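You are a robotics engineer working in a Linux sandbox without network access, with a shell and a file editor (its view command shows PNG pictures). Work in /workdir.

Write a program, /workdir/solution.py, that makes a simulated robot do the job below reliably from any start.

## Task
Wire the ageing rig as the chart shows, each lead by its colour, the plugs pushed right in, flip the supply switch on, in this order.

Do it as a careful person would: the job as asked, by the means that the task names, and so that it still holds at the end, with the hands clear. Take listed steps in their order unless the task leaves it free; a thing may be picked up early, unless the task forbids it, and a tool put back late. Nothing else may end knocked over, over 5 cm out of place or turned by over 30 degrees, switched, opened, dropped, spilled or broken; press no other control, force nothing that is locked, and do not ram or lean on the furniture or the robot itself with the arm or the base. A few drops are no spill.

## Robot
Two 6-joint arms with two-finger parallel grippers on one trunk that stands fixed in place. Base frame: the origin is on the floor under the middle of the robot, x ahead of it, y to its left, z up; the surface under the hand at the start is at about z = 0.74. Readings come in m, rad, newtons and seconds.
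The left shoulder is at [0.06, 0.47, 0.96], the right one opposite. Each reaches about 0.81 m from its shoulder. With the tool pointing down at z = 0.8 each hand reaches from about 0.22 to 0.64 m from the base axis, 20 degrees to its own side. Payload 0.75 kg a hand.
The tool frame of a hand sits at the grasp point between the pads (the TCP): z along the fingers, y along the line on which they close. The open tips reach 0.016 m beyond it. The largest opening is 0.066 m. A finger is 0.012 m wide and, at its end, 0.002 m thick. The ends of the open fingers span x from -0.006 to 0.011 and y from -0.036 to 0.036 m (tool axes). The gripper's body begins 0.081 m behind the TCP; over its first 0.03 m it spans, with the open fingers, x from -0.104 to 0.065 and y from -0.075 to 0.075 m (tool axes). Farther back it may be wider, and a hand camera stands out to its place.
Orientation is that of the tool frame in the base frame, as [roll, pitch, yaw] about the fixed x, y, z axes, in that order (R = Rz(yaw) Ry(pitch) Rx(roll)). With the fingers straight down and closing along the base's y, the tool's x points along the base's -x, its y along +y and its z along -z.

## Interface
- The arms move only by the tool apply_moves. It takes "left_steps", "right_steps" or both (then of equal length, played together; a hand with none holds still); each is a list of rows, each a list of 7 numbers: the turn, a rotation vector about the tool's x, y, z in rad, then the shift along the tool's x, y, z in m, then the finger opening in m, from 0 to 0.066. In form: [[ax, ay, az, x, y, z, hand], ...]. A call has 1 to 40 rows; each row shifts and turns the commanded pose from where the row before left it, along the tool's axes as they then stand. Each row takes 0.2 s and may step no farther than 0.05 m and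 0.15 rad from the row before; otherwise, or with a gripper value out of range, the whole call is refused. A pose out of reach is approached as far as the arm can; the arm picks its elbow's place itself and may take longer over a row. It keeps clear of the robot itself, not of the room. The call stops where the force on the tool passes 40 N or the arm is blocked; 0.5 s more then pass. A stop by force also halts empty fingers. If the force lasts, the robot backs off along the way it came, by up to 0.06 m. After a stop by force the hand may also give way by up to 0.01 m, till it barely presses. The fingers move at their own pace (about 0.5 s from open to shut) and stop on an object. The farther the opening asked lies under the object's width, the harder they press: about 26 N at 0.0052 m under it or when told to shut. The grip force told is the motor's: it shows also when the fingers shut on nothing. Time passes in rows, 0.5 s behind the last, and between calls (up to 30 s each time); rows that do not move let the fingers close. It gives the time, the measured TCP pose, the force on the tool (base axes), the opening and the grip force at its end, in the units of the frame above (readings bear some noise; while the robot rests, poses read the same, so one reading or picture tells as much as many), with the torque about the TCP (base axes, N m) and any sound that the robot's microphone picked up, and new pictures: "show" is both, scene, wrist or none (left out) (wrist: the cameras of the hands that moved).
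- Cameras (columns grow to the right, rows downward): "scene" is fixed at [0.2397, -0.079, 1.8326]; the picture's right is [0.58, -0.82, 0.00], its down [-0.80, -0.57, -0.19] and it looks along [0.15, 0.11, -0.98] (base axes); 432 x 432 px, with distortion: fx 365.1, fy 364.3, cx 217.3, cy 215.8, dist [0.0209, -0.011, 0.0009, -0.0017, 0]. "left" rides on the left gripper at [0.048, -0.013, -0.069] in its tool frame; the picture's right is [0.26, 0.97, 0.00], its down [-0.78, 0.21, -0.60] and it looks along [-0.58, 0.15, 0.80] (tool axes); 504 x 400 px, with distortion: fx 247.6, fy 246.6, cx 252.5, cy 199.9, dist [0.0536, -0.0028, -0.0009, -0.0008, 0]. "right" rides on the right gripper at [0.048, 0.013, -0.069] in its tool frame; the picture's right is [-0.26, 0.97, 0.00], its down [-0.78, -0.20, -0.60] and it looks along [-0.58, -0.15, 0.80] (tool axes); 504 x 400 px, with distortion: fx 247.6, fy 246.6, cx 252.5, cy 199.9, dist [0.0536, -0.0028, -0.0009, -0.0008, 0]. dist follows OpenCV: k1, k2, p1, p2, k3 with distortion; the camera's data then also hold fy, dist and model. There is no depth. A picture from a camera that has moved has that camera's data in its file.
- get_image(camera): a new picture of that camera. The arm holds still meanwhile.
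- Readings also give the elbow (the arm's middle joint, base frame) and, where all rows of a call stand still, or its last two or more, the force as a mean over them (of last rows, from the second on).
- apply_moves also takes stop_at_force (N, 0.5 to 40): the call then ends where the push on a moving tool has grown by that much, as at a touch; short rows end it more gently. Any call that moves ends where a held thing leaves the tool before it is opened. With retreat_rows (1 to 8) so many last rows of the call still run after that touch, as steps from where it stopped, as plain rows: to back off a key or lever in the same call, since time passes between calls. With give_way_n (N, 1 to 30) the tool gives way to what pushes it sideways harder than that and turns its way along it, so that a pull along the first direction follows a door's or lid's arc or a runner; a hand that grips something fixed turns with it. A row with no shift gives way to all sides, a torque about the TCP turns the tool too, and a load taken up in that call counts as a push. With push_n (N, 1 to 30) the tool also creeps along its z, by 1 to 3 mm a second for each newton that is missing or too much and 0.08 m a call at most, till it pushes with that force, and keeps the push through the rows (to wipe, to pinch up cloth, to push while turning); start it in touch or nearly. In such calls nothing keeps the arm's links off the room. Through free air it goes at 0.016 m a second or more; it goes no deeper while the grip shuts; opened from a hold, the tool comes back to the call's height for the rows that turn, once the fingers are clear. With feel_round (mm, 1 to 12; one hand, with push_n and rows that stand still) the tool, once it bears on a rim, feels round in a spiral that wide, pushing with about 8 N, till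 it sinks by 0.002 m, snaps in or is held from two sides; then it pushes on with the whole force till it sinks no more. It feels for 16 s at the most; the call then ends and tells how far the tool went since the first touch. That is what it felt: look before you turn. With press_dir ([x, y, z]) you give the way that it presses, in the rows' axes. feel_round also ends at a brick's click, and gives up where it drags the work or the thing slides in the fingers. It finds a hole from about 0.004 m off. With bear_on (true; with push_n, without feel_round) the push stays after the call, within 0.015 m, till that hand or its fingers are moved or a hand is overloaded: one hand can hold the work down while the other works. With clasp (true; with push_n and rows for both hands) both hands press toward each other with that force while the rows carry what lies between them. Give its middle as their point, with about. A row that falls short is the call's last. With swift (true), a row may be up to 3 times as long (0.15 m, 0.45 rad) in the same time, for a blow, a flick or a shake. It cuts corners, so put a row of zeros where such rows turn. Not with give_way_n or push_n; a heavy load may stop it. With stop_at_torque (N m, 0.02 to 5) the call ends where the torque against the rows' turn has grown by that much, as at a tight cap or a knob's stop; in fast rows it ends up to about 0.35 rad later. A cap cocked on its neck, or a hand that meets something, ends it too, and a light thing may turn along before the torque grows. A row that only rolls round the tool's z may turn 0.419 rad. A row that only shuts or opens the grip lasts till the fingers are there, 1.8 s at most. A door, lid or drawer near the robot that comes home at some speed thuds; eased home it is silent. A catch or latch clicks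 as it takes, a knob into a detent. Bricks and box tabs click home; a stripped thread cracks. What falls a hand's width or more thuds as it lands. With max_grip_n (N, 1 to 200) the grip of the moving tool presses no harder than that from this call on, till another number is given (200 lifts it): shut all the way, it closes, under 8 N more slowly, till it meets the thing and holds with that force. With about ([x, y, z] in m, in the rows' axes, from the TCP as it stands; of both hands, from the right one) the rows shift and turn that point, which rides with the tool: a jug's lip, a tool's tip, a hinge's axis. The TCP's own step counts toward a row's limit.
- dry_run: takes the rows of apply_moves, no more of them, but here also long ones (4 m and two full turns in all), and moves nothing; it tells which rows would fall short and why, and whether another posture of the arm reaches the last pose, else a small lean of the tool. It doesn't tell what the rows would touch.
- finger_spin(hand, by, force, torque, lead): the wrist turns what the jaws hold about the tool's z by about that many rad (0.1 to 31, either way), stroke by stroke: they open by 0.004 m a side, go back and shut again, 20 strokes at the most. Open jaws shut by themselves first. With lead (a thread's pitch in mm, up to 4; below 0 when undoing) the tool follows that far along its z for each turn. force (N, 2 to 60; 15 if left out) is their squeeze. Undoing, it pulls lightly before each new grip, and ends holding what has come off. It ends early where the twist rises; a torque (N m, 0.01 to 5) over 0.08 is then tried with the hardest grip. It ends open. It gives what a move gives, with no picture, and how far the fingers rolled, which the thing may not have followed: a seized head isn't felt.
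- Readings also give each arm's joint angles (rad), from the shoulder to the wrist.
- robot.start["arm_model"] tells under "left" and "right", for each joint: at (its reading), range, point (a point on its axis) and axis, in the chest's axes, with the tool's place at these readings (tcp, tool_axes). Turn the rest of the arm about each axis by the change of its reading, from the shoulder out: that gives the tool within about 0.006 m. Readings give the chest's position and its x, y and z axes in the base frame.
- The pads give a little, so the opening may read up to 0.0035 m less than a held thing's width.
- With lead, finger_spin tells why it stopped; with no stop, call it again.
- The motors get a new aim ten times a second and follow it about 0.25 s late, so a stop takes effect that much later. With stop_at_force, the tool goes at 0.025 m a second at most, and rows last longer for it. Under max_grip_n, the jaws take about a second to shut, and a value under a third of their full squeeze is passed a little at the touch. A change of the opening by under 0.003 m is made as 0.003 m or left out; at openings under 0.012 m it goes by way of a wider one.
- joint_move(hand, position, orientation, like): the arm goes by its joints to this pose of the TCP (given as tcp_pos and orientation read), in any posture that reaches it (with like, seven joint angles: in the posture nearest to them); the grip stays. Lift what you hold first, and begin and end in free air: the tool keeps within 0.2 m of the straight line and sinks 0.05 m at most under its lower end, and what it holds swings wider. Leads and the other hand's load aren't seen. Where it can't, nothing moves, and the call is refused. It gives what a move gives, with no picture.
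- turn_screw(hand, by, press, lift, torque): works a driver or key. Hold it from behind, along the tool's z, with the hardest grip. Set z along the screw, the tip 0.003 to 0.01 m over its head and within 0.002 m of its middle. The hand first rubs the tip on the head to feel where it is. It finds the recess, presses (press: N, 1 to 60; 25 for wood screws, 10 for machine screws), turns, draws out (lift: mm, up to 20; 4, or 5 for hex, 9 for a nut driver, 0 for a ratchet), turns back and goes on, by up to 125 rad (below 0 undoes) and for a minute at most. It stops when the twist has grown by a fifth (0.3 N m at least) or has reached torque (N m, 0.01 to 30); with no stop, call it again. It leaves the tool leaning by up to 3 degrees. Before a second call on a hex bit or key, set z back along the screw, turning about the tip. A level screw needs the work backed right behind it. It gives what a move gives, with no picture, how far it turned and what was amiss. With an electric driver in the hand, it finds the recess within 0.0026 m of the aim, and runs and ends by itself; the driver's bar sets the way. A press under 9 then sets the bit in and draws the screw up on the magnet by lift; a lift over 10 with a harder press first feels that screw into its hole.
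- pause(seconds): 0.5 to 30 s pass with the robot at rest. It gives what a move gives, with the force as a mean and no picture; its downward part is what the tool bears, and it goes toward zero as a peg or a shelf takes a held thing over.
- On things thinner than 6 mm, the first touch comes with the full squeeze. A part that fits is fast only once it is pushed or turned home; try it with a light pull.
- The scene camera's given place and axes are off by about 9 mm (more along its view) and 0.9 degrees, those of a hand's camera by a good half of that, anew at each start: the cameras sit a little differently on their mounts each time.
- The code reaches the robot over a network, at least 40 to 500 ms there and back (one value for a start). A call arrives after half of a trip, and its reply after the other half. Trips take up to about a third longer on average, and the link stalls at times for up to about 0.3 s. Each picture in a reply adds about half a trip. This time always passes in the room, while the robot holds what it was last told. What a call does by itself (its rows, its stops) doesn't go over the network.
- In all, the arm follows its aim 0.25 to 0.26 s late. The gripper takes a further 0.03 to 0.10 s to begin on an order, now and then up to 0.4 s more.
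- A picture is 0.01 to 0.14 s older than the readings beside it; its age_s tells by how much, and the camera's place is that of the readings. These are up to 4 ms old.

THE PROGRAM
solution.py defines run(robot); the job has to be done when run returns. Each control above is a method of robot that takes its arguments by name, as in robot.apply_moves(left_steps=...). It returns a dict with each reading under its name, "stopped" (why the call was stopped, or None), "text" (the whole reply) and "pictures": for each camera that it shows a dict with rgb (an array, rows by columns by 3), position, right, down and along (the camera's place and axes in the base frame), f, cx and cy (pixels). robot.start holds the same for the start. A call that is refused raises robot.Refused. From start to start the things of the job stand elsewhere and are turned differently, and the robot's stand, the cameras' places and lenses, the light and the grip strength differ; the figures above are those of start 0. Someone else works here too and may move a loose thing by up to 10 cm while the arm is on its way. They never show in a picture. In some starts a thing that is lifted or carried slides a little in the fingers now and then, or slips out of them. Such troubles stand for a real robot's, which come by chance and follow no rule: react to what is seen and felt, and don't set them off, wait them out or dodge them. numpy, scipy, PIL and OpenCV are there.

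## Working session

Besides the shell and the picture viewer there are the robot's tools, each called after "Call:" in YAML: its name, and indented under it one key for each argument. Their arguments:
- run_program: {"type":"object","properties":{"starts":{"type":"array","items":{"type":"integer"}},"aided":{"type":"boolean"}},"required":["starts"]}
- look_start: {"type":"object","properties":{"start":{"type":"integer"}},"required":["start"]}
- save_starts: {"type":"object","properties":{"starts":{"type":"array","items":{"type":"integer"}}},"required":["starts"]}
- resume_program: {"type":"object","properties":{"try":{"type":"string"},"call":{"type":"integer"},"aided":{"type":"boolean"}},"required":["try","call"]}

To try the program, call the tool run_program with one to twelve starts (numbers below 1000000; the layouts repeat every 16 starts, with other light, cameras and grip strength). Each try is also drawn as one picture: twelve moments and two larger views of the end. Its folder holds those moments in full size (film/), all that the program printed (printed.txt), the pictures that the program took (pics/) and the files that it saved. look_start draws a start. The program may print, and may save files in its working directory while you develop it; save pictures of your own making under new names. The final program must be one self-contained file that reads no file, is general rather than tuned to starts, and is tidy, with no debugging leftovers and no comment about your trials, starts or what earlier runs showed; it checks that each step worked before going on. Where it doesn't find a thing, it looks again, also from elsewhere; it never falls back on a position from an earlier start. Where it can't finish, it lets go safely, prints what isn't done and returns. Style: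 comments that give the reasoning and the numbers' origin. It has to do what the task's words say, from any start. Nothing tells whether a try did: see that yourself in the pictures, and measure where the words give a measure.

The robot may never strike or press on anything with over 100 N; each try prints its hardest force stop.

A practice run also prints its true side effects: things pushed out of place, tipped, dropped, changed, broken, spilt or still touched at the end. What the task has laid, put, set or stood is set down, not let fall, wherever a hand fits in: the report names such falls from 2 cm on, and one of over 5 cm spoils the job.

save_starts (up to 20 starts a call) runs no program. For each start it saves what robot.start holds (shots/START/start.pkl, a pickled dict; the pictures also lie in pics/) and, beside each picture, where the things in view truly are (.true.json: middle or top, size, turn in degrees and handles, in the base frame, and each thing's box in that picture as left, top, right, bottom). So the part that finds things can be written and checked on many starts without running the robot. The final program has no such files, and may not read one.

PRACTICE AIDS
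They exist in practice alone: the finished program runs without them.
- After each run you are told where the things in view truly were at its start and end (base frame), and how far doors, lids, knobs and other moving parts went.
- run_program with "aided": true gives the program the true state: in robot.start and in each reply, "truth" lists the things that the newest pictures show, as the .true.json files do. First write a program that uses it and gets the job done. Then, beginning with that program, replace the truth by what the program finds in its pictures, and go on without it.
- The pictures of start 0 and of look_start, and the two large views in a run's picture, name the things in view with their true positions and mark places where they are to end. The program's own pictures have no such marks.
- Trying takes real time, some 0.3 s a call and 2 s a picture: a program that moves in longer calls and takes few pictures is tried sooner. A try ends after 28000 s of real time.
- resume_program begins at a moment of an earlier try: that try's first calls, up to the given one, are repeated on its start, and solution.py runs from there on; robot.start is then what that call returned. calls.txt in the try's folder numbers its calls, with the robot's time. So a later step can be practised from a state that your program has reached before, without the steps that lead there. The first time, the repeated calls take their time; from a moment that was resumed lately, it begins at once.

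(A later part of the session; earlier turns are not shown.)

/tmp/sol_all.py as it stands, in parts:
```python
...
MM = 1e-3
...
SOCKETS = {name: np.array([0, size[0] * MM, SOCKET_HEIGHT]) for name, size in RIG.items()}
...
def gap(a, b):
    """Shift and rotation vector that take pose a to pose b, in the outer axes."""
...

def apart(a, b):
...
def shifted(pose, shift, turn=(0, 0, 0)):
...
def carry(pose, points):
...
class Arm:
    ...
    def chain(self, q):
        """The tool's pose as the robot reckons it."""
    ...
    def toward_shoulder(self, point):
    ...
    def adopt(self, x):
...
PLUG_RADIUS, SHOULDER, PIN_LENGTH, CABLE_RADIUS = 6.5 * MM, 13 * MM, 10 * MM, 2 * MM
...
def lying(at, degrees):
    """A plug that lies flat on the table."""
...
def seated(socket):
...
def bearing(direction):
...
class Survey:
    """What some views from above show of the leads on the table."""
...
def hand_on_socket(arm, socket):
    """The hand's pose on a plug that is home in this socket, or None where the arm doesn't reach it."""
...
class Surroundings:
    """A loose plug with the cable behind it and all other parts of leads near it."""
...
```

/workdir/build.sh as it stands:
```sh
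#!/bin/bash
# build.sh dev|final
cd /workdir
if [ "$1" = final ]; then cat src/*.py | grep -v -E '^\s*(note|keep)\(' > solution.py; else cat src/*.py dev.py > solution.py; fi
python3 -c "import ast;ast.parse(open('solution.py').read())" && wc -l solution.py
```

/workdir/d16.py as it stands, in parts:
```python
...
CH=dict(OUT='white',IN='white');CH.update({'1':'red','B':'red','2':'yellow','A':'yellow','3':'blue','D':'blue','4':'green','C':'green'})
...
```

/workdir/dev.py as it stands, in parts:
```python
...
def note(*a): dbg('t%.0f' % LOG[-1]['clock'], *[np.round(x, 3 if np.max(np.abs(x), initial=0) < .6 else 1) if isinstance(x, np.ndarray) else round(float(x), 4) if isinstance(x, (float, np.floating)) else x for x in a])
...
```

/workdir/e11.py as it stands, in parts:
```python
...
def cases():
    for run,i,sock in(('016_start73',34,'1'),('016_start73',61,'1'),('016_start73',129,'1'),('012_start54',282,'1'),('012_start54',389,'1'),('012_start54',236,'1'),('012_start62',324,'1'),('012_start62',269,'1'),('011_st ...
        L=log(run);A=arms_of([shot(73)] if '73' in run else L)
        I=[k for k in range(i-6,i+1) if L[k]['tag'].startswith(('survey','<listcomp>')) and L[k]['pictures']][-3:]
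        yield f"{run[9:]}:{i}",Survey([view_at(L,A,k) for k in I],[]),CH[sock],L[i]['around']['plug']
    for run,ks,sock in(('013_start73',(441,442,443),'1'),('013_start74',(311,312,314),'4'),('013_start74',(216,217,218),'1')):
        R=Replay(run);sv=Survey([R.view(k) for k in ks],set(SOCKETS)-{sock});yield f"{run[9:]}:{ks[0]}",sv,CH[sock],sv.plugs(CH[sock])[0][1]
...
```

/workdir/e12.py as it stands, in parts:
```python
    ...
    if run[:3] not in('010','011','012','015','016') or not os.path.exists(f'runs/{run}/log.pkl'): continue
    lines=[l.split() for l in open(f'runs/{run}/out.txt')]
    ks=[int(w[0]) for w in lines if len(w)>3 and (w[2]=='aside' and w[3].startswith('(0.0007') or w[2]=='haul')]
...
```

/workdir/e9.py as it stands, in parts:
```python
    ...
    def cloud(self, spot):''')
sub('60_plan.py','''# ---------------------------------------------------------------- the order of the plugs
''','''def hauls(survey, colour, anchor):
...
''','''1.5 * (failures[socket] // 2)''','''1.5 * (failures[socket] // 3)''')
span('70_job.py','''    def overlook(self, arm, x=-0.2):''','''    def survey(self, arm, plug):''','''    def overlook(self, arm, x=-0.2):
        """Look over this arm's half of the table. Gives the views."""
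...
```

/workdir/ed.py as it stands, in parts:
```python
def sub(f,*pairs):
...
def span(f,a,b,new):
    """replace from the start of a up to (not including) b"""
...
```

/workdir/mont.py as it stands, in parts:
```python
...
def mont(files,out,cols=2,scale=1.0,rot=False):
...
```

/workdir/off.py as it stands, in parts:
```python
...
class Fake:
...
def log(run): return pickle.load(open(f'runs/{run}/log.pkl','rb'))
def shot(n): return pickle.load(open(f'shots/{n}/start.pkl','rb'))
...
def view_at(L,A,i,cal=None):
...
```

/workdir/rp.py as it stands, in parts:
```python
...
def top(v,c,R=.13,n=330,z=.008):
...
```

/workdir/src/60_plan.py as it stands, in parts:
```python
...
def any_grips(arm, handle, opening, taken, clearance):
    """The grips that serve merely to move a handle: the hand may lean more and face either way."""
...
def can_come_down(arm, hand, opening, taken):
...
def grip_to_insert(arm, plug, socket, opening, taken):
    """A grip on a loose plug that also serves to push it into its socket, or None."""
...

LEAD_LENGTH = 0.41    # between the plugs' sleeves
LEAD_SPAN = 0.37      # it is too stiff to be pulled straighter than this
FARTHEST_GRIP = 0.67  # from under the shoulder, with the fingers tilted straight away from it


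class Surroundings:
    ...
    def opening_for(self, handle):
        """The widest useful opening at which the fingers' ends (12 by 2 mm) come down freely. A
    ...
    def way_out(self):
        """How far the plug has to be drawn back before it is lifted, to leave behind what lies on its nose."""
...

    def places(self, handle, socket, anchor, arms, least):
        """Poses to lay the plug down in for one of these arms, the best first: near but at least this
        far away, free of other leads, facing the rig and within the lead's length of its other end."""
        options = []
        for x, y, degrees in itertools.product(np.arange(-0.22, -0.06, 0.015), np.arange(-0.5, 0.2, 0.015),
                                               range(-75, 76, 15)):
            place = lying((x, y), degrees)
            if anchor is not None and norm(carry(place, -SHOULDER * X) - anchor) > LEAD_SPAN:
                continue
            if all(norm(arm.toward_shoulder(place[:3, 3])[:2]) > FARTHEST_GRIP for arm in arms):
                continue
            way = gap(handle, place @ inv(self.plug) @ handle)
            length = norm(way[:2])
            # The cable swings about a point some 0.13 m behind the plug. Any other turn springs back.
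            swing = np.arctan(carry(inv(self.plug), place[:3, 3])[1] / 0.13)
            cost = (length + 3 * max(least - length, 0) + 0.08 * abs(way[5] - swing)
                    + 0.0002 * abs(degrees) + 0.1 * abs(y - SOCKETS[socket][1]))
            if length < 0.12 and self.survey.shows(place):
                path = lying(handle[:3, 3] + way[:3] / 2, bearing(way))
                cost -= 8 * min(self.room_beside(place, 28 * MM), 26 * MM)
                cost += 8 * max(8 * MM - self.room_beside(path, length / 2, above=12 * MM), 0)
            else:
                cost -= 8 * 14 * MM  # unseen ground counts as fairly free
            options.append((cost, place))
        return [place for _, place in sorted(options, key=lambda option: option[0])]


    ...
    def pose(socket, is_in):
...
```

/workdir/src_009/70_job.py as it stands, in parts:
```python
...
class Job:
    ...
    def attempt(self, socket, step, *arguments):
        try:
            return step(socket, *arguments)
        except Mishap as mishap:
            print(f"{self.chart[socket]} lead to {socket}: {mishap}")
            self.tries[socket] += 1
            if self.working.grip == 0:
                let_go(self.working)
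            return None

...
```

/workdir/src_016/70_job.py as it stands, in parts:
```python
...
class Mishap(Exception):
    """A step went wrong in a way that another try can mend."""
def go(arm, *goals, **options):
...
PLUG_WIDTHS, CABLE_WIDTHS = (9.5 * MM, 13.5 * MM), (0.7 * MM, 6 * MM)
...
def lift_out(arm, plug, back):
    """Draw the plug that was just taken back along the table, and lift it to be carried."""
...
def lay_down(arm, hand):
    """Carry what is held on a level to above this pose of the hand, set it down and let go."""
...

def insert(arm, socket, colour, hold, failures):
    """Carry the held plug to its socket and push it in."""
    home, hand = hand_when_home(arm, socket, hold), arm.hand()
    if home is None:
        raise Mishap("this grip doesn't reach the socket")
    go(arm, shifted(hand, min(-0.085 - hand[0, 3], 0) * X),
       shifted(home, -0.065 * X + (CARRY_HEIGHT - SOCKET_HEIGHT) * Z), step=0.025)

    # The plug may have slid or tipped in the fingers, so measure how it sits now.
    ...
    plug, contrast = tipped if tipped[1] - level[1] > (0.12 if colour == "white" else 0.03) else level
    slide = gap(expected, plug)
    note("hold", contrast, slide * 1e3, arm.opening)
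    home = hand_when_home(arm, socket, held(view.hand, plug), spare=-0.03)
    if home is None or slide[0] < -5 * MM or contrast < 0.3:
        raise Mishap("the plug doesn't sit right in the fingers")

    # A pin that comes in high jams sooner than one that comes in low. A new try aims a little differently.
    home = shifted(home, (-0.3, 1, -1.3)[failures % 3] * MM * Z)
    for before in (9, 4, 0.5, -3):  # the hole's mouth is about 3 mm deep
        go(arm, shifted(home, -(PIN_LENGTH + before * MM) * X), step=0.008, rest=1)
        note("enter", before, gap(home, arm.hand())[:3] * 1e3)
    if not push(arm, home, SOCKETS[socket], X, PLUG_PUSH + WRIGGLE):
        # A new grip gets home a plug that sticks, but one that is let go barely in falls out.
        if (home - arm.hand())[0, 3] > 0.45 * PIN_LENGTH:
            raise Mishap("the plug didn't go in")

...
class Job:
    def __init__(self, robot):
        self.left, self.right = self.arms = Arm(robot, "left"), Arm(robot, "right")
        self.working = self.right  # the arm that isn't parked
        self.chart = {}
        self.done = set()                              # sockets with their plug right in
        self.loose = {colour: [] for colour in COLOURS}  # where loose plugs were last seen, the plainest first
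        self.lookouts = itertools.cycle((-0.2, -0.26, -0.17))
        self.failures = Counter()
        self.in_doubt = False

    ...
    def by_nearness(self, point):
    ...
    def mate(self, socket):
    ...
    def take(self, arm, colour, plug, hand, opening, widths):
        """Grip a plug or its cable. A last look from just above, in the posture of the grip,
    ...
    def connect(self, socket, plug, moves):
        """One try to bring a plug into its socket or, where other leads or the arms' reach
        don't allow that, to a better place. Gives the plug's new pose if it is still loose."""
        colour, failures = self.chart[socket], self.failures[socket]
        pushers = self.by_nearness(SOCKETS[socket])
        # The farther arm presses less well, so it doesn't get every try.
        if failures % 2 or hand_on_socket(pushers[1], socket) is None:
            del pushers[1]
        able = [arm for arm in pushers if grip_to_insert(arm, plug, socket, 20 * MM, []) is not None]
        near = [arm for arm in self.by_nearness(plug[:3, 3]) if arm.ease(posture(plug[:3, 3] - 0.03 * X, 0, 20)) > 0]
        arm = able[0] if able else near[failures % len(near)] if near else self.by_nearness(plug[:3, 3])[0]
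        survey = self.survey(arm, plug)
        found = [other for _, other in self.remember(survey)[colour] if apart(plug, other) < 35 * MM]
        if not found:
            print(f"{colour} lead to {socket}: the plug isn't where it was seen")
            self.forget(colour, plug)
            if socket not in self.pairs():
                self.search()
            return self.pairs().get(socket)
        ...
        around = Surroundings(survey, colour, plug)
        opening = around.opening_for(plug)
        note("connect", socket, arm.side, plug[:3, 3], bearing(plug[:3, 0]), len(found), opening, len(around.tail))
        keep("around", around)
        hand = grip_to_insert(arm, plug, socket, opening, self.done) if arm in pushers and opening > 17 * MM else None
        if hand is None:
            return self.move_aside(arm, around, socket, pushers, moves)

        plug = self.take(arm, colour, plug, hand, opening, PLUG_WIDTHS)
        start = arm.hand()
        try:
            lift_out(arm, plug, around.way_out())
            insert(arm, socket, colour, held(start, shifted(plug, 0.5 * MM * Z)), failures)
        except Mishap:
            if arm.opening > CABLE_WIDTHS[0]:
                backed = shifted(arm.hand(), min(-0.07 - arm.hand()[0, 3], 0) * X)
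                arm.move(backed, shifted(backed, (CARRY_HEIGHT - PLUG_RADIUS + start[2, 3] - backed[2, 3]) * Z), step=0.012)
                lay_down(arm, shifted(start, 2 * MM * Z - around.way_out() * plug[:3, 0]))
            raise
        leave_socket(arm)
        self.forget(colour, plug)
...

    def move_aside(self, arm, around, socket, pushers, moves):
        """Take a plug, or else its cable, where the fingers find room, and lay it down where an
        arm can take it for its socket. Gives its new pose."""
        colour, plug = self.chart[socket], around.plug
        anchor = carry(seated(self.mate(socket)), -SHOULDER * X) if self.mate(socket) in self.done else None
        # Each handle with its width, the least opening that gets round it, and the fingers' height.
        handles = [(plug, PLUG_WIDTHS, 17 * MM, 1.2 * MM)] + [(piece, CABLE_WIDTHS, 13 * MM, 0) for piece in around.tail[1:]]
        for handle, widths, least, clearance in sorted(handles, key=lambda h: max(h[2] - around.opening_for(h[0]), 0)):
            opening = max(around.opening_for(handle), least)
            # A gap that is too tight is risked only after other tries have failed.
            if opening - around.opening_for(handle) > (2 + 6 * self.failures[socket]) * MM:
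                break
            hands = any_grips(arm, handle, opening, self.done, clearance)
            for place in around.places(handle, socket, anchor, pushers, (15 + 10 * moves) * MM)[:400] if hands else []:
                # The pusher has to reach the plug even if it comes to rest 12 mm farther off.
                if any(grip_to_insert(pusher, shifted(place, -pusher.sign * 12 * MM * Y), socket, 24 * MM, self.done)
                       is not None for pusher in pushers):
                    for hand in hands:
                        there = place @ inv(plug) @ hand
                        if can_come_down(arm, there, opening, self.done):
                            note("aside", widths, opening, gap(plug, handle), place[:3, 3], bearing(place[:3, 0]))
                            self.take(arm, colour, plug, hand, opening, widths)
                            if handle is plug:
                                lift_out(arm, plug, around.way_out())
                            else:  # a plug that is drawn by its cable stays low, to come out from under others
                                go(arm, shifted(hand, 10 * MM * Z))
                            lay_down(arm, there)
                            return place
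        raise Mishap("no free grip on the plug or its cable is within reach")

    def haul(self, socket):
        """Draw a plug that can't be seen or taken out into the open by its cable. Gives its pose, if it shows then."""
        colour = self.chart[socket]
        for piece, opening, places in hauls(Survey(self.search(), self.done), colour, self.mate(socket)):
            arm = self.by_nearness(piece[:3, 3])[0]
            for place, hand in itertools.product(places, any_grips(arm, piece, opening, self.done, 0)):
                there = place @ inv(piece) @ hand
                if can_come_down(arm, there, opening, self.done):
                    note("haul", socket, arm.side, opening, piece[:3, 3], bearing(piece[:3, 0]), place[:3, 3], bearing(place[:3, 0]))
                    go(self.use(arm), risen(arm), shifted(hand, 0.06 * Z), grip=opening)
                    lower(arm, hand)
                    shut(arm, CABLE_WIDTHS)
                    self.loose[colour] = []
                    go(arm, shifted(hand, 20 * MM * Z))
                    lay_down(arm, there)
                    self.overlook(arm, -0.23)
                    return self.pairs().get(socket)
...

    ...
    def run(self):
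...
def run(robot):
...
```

```bash
cd /workdir && python3 - <<'E'
from ed import *
span('70_job.py','    def move_aside(','    def haul(','''    def move_aside(self, arm, around, socket, pushers, moves):
        """Take a plug, or else its cable, where the fingers find room, and lay it down where it
        can be taken for its socket. Gives its new pose."""
        colour, plug = self.chart[socket], around.plug
        # Each handle with its width, the least opening that gets round it, and the fingers' height.
        handles = [(plug, PLUG_WIDTHS, 17 * MM, 1.2 * MM)] + [(piece, CABLE_WIDTHS, 13 * MM, 0) for piece in around.tail[1:]]
        for handle, widths, least, clearance in sorted(handles, key=lambda h: max(h[2] - around.opening_for(h[0]), 0)):
            opening = max(around.opening_for(handle), least)
            # A gap that is too tight is risked only after other tries have failed.
            if opening - around.opening_for(handle) > (2 + 2 * self.failures[socket]) * MM:
                break
            hands = any_grips(arm, handle, opening, self.done, clearance)
            for place in self.places(arm, around, handle, socket, pushers, (15 + 10 * moves) * MM) if hands else []:
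                for hand in hands:
                    there = place @ inv(plug) @ hand
                    if can_come_down(arm, there, opening, self.done):
                        note("aside", widths, opening, gap(plug, handle), place[:3, 3], bearing(place[:3, 0]))
                        self.take(arm, colour, plug, hand, opening, widths)
                        if handle is plug:
                            lift_out(arm, plug, around.way_out())
                        else:  # a plug that is drawn by its cable stays low, to come out from under others
                            go(arm, shifted(hand, 10 * MM * Z))
                        lay_down(arm, there)
                        return place
        raise Mishap("no free grip on the plug or its cable is within reach")

    def places(self, arm, around, handle, socket, pushers, least):
        """Where an arm should lay a plug that it has by this handle, the best place first."""

        def suits(place):
            """Whether a pusher reaches the plug there, even if it comes to rest 12 mm farther off."""
            return any(grip_to_insert(pusher, shifted(place, -pusher.sign * 12 * MM * Y), socket, 24 * MM, self.done)
                       is not None for pusher in pushers if within_reach(pusher, place))

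        anchor = carry(seated(self.mate(socket)), -SHOULDER * X) if self.mate(socket) in self.done else None
        if handle is around.plug:
            return filter(suits, around.places(handle, socket, anchor, pushers, (least, np.inf))[:400])
        # Fingers that draw a cable sweep through other leads, so they go only a short way. If no
        # pusher reaches the plug there, it is at least free to be carried on.
        near = around.places(handle, socket, anchor, [arm], (least, 75 * MM))[:100]
        return itertools.chain(filter(suits, near), near)

''')
sub('60_plan.py','''    def places(self, handle, socket, anchor, arms, least):
        """Poses to lay the plug down in for one of these arms, the best first: near but at least this
        far away, free of other leads, facing the rig and within the lead's length of its other end."""
        options = []
''','''    def places(self, handle, socket, anchor, arms, lengths):
        """Poses to lay the plug down in for one of these arms, the best first: free of other leads, facing the
        rig and within the lead's length of its other end. The handle's way is short, but between two lengths."""
        options = []
''','''            if all(norm(arm.toward_shoulder(place[:3, 3])[:2]) > FARTHEST_GRIP for arm in arms):
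                continue
            way = gap(handle, place @ inv(self.plug) @ handle)
''','''            moved = place @ inv(self.plug) @ handle
            if apart(handle, moved) > lengths[1] or not any(within_reach(arm, place) for arm in arms):
                continue
            way = gap(handle, moved)
''','3 * max(least - length, 0)','3 * max(lengths[0] - length, 0)',
'''LEAD_LENGTH = 0.41    # between the plugs' sleeves
LEAD_SPAN = 0.37      # it is too stiff to be pulled straighter than this
FARTHEST_GRIP = 0.67  # from under the shoulder, with the fingers tilted straight away from it
''','''def within_reach(arm, plug):
    """A quick test: no grip is farther than 0.67 m from under the shoulder."""
    return norm(arm.toward_shoulder(plug[:3, 3])[:2]) <= 0.67


LEAD_LENGTH = 0.41  # between the plugs' sleeves
LEAD_SPAN = 0.37    # it is too stiff to be pulled straighter than this
''')
sub('70_job.py','''        self.failures = Counter()
''','''        self.failures = Counter()  # of any step for a socket
        self.tries = Counter()     # to put its plug in
''','''        colour, failures = self.chart[socket], self.failures[socket]
        pushers''','''        colour, tries = self.chart[socket], self.tries[socket]
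        pushers''','if failures % 2 or hand_on_socket','if tries % 2 or hand_on_socket',
'near[failures % len(near)] if near','near[self.failures[socket] % len(near)] if near',
'''        plug = self.take(arm, colour, plug, hand, opening, PLUG_WIDTHS)
''','''        self.tries[socket] += 1
        plug = self.take(arm, colour, plug, hand, opening, PLUG_WIDTHS)
''','0.5 * MM * Z)), failures)','0.5 * MM * Z)), tries)','def insert(arm, socket, colour, hold, failures):','def insert(arm, socket, colour, hold, tries):','[failures % 3] * MM','[tries % 3] * MM')
E
cat e3.py
```

```text
from d16 import *
import d16,off
class Stop(Exception): pass
def trial(run,i,sock,done,fail=0,moves=0):
    L=log(run);job=Job(Fake(dict(L[0])));A=dict(left=job.left,right=job.right)
    for s,a in A.items():
        c=L[i]['cal'][s];a.origin=c[0];a.adopt(c[1])
    I=[k for k in range(i-6,i+1) if L[k]['tag'].startswith(('survey','<listcomp>')) and L[k]['pictures']][-3:]
    sv=Survey([view_at(L,A,k) for k in I],done);ar=Surroundings(sv,CH[sock],L[i]['around']['plug'])
    job.chart=CH;job.done=set(done);job.failures[sock]=fail
    def take(*a): raise Stop
    job.take=take;t=time.time()
    try: job.move_aside(A[L[i]['side']],ar,sock,[a for a in job.by_nearness(SOCKETS[sock]) if hand_on_socket(a,sock) is not None][:2-fail%2],moves)
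    except Stop: pass
    except Mishap as m: print(m)
    print(run,i,round(time.time()-t,1),'s')
trial('012_start48',233,'A',['OUT','IN','B','4','C','D','2','1'])
trial('012_start48',233,'A',['OUT','IN','B','4','C','D','2','1'],1)
trial('012_start48',181,'A',['OUT','IN','B','4','C','D'])
trial('012_start54',193,'A',['OUT','IN','B','4','C','3'])
trial('012_start54',266,'1',['OUT','IN','B','4','C','3','A','2'],1)
```

```bash
cd /workdir && sed -i 's/(least, 75 \* MM))\[:100\]/(least, 75 * MM))[:60]/' src/70_job.py && cat > e13.py <<'E'
from rp import *
import off
class Stop(Exception): pass
ims=[]
def trial(run,i,fail=0,moves=0):
    L=log(run);job=Job(Fake(shot(int(run[9:])) if run[:3] in('015','016') else dict(L[0])));A=dict(left=job.left,right=job.right)
    sock=next(w[3] for w in map(str.split,open(f'runs/{run}/out.txt')) if len(w)>3 and w[0]==str(i) and w[2]=='connect')
    for s,a in A.items():
        c=L[i]['cal'][s];a.origin=c[0];a.adopt(c[1])
    I=[k for k in range(i-6,i+1) if L[k]['tag'].startswith(('survey','<listcomp>')) and L[k]['pictures']][-3:]
    done=set(SOCKETS)-{sock}
    sv=Survey([view_at(L,A,k) for k in I],done);ar=Surroundings(sv,CH[sock],L[i]['around']['plug'])
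    job.chart=CH;job.done=set(done);job.failures[sock]=fail
    def take(*a): raise Stop
    got=[];off.note=lambda *a:got.append(a)
    job.take=take;t=time.time()
    try: job.move_aside(A[L[i]['side']],ar,sock,[a for a in job.by_nearness(SOCKETS[sock]) if hand_on_socket(a,sock) is not None],moves)
    except Stop: pass
    except Mishap as m: pass
    c=ar.plug[:3,3];R=.15;n=380;im=top(sv.sights[1].view,c,R,n);px=lambda p:(int(n/2-(p[1]-c[1])*n/2/R),int(n/2-(p[0]-c[0])*n/2/R))
    cv2.putText(im,f"{run[9:]}:{i} {sock} {time.time()-t:.0f}s",(5,20),0,.6,(255,0,255),2)
    if got:
        _,w,op,g,pl,b=got[0];P=lying(pl,b);h=c+g[:3];cv2.circle(im,px(h),4,(0,255,0),2);cv2.arrowedLine(im,px(h),px(carry(P@inv(ar.plug),h)),(0,255,0),1)
        cv2.arrowedLine(im,px(carry(P,-.02*X)),px(carry(P,.02*X)),(255,255,0),2)
    ims.append(im)
for a in (('012_start54',266),('012_start62',308),('016_start73',79),('016_start73',98),('016_start73',34),('016_start73',61),('016_start73',129),('012_start54',282),('012_start54',389),('012_start54',350),('012_start57',178),('011_start36',275),('012_start50',198),('012_start61',233),('012_start48',233)): trial(*a)
mont(ims,'v/a.png',5,1)
E
time python3 e13.py
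```

```text
Traceback (most recent call last):
  File "/workdir/e13.py", line 26, in <module>
    for a in (('012_start54',266),('012_start62',308),('016_start73',79),('016_start73',98),('016_start73',34),('016_start73',61),('016_start73',129),('012_start54',282),('012_start54',389),('012_start54',350),('012_start57',178),('011_start36',275),('012_start50',198),('012_start61',233),('012_start48',233)): trial(*a)
                                                                                                                                                                                                                                                                                                                        ~~~~~^^^^
  File "/workdir/e13.py", line 7, in trial
    sock=next(w[3] for w in map(str.split,open(f'runs/{run}/out.txt')) if len(w)>3 and w[0]==str(i) and w[2]=='connect')
StopIteration

real	0m2.534s
user	0m2.386s
sys	0m0.163s
```

View /workdir/v/a.png

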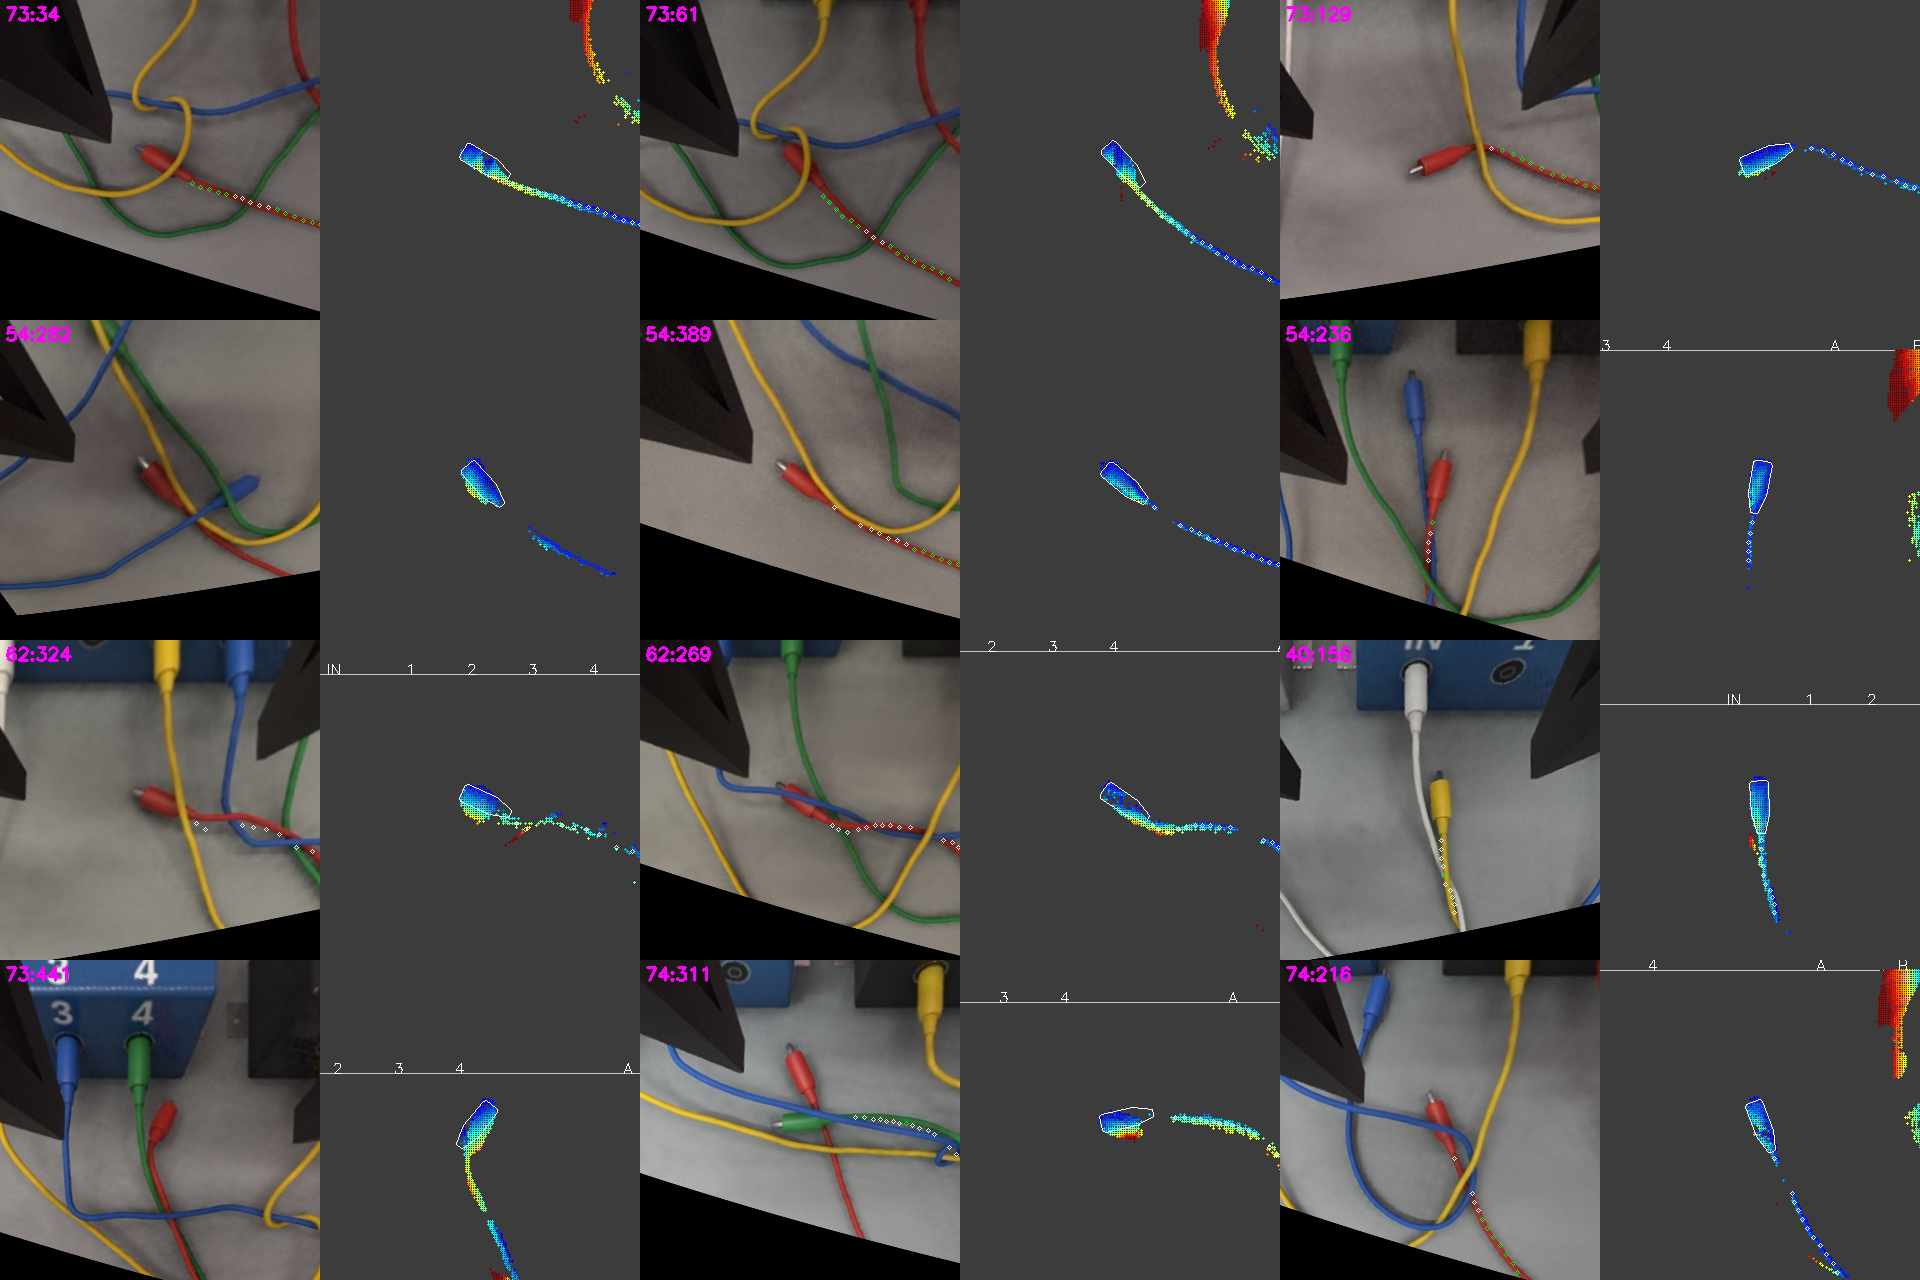

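```bash
cd /workdir && grep -E "^(266|79|98) " runs/012_start54/out.txt runs/016_start73/out.txt | cut -c1-150; grep -E "^308 " runs/012_start62/out.txt | cut -c1-150; sed -i "s/('016_start73',79),//" e13.py; time python3 e13.py 2>&1 | tail -3 | cut -c1-200
```

```text
runs/012_start54/out.txt:79 t146 standing OUT 0.5253 -0.9304
runs/012_start54/out.txt:79 t146 nose OUT -0.2513
runs/012_start54/out.txt:79 t146 order 3 4 B C A 1 2 D
runs/012_start54/out.txt:98 t177 push 6 0 [-6.7  1.3 -0.5 -0.5 -2.5  3.6] [-17.2 -10.7   3. ]
runs/012_start54/out.txt:266 t452 connect 1 right [-0.089 -0.248  0.007] -10.1129 1 0.0128 6
runs/012_start54/out.txt:266 t452 aside (0.0007, 0.006) 0.024 [-0.033  0.006  0.     0.     0.     0.005] [-0.145 -0.185  0.007] 0.0
runs/016_start73/out.txt:79 t1052 loose {'red': [(1.35, array([-0.122, -0.185]), 29)], 'yellow': [], 'green': [], 'blue': [], 'white': []}
runs/016_start73/out.txt:79 t1052 haul 1 right 0.024 [-0.235 -0.35   0.007] 122.0054 [-0.15  -0.53   0.007] 116.3303
runs/016_start73/out.txt:98 t1099 connect 1 right [-0.187 -0.348  0.007] 89.154 1 0.0168 18
runs/016_start73/out.txt:98 t1099 aside (0.0007, 0.006) 0.024 [ 0.001 -0.034  0.     0.     0.     0.135] [-0.145 -0.11   0.007] 60.0
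308 t668 connect 1 right [-0.116 -0.206  0.007] 76.966 1 -0.0018 8
308 t668 aside (0.0007, 0.006) 0.013 [-0.    -0.056  0.     0.     0.     0.378] [-0.1   -0.08   0.007] 60.0
real	0m21.623s
user	0m21.357s
sys	0m0.222s
```

View /workdir/v/a.png

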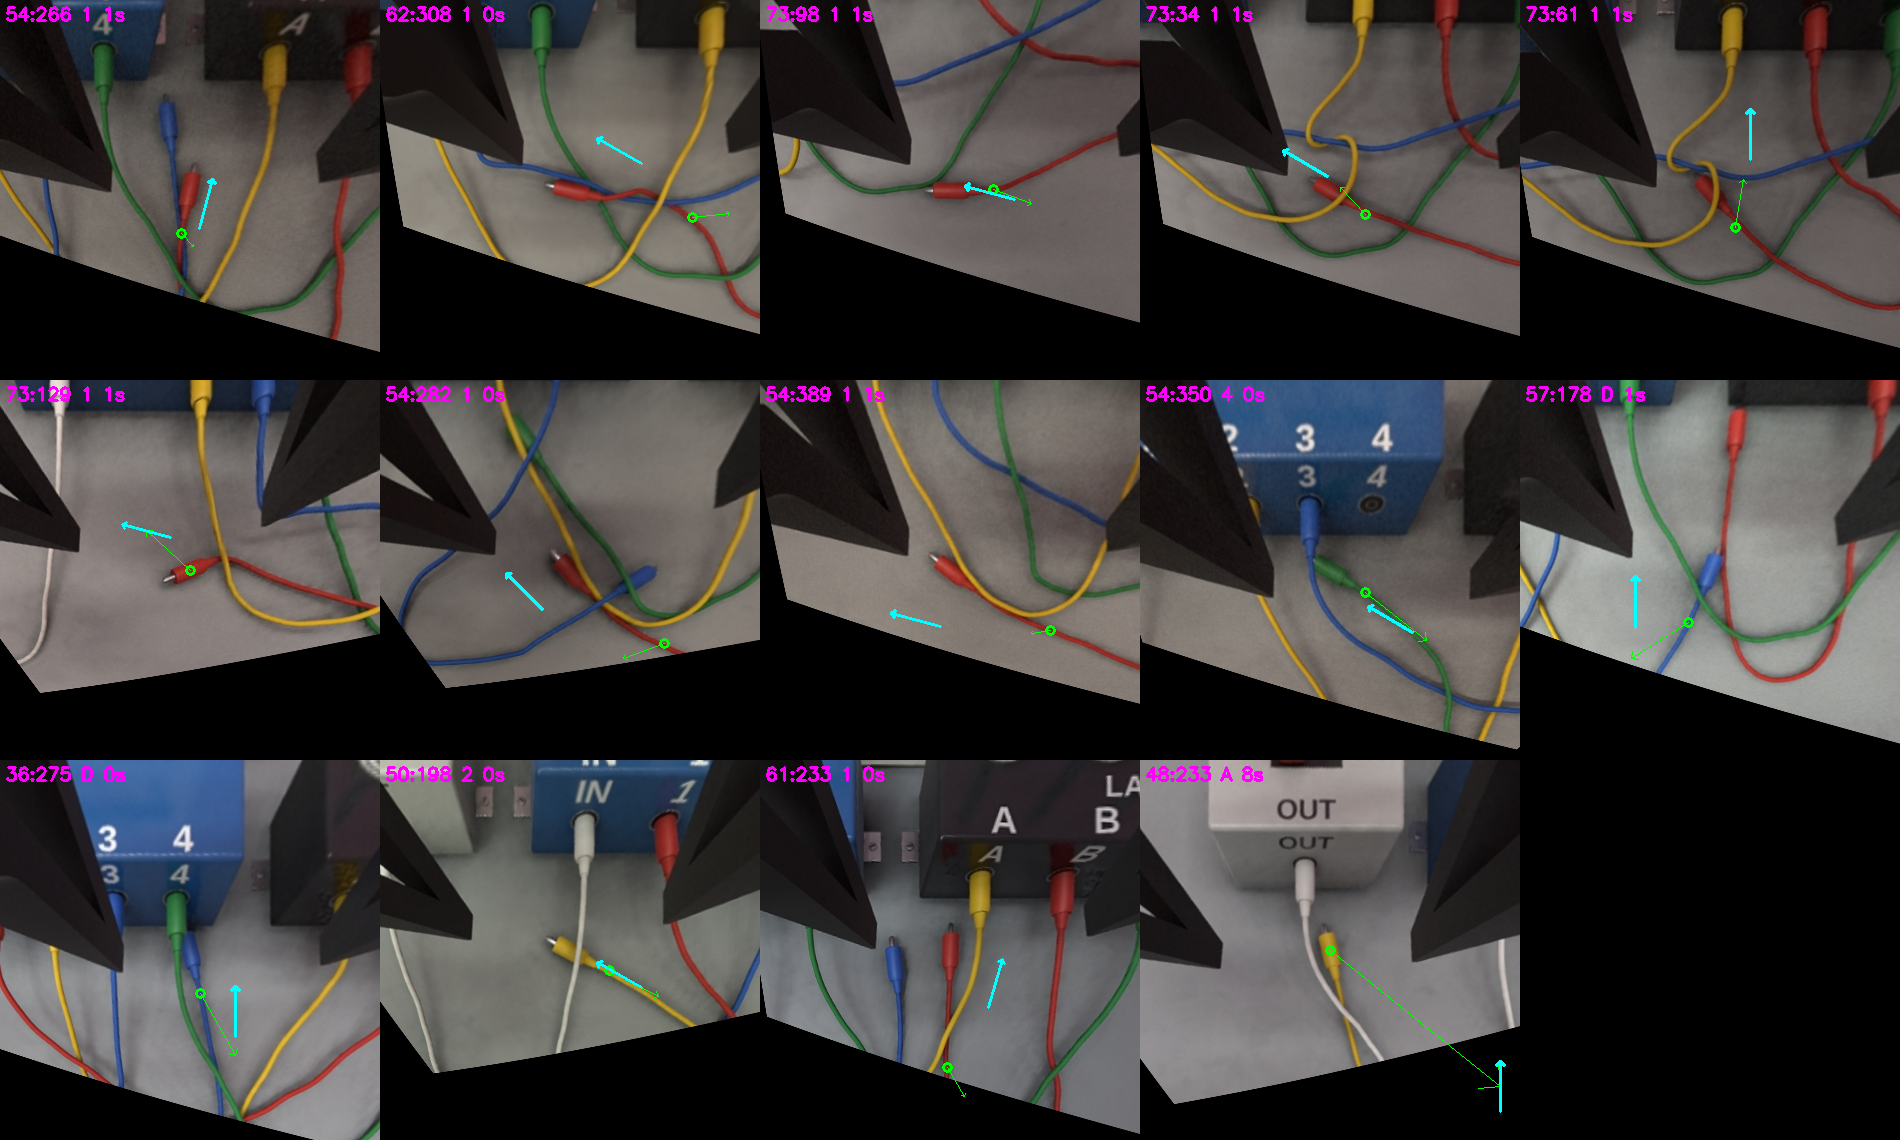

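```bash
cd /workdir && sed -i 's/> 1150/> 1700/' dev.py && ./build.sh dev && cp -r src src_017
```

```text
1592 solution.py
```

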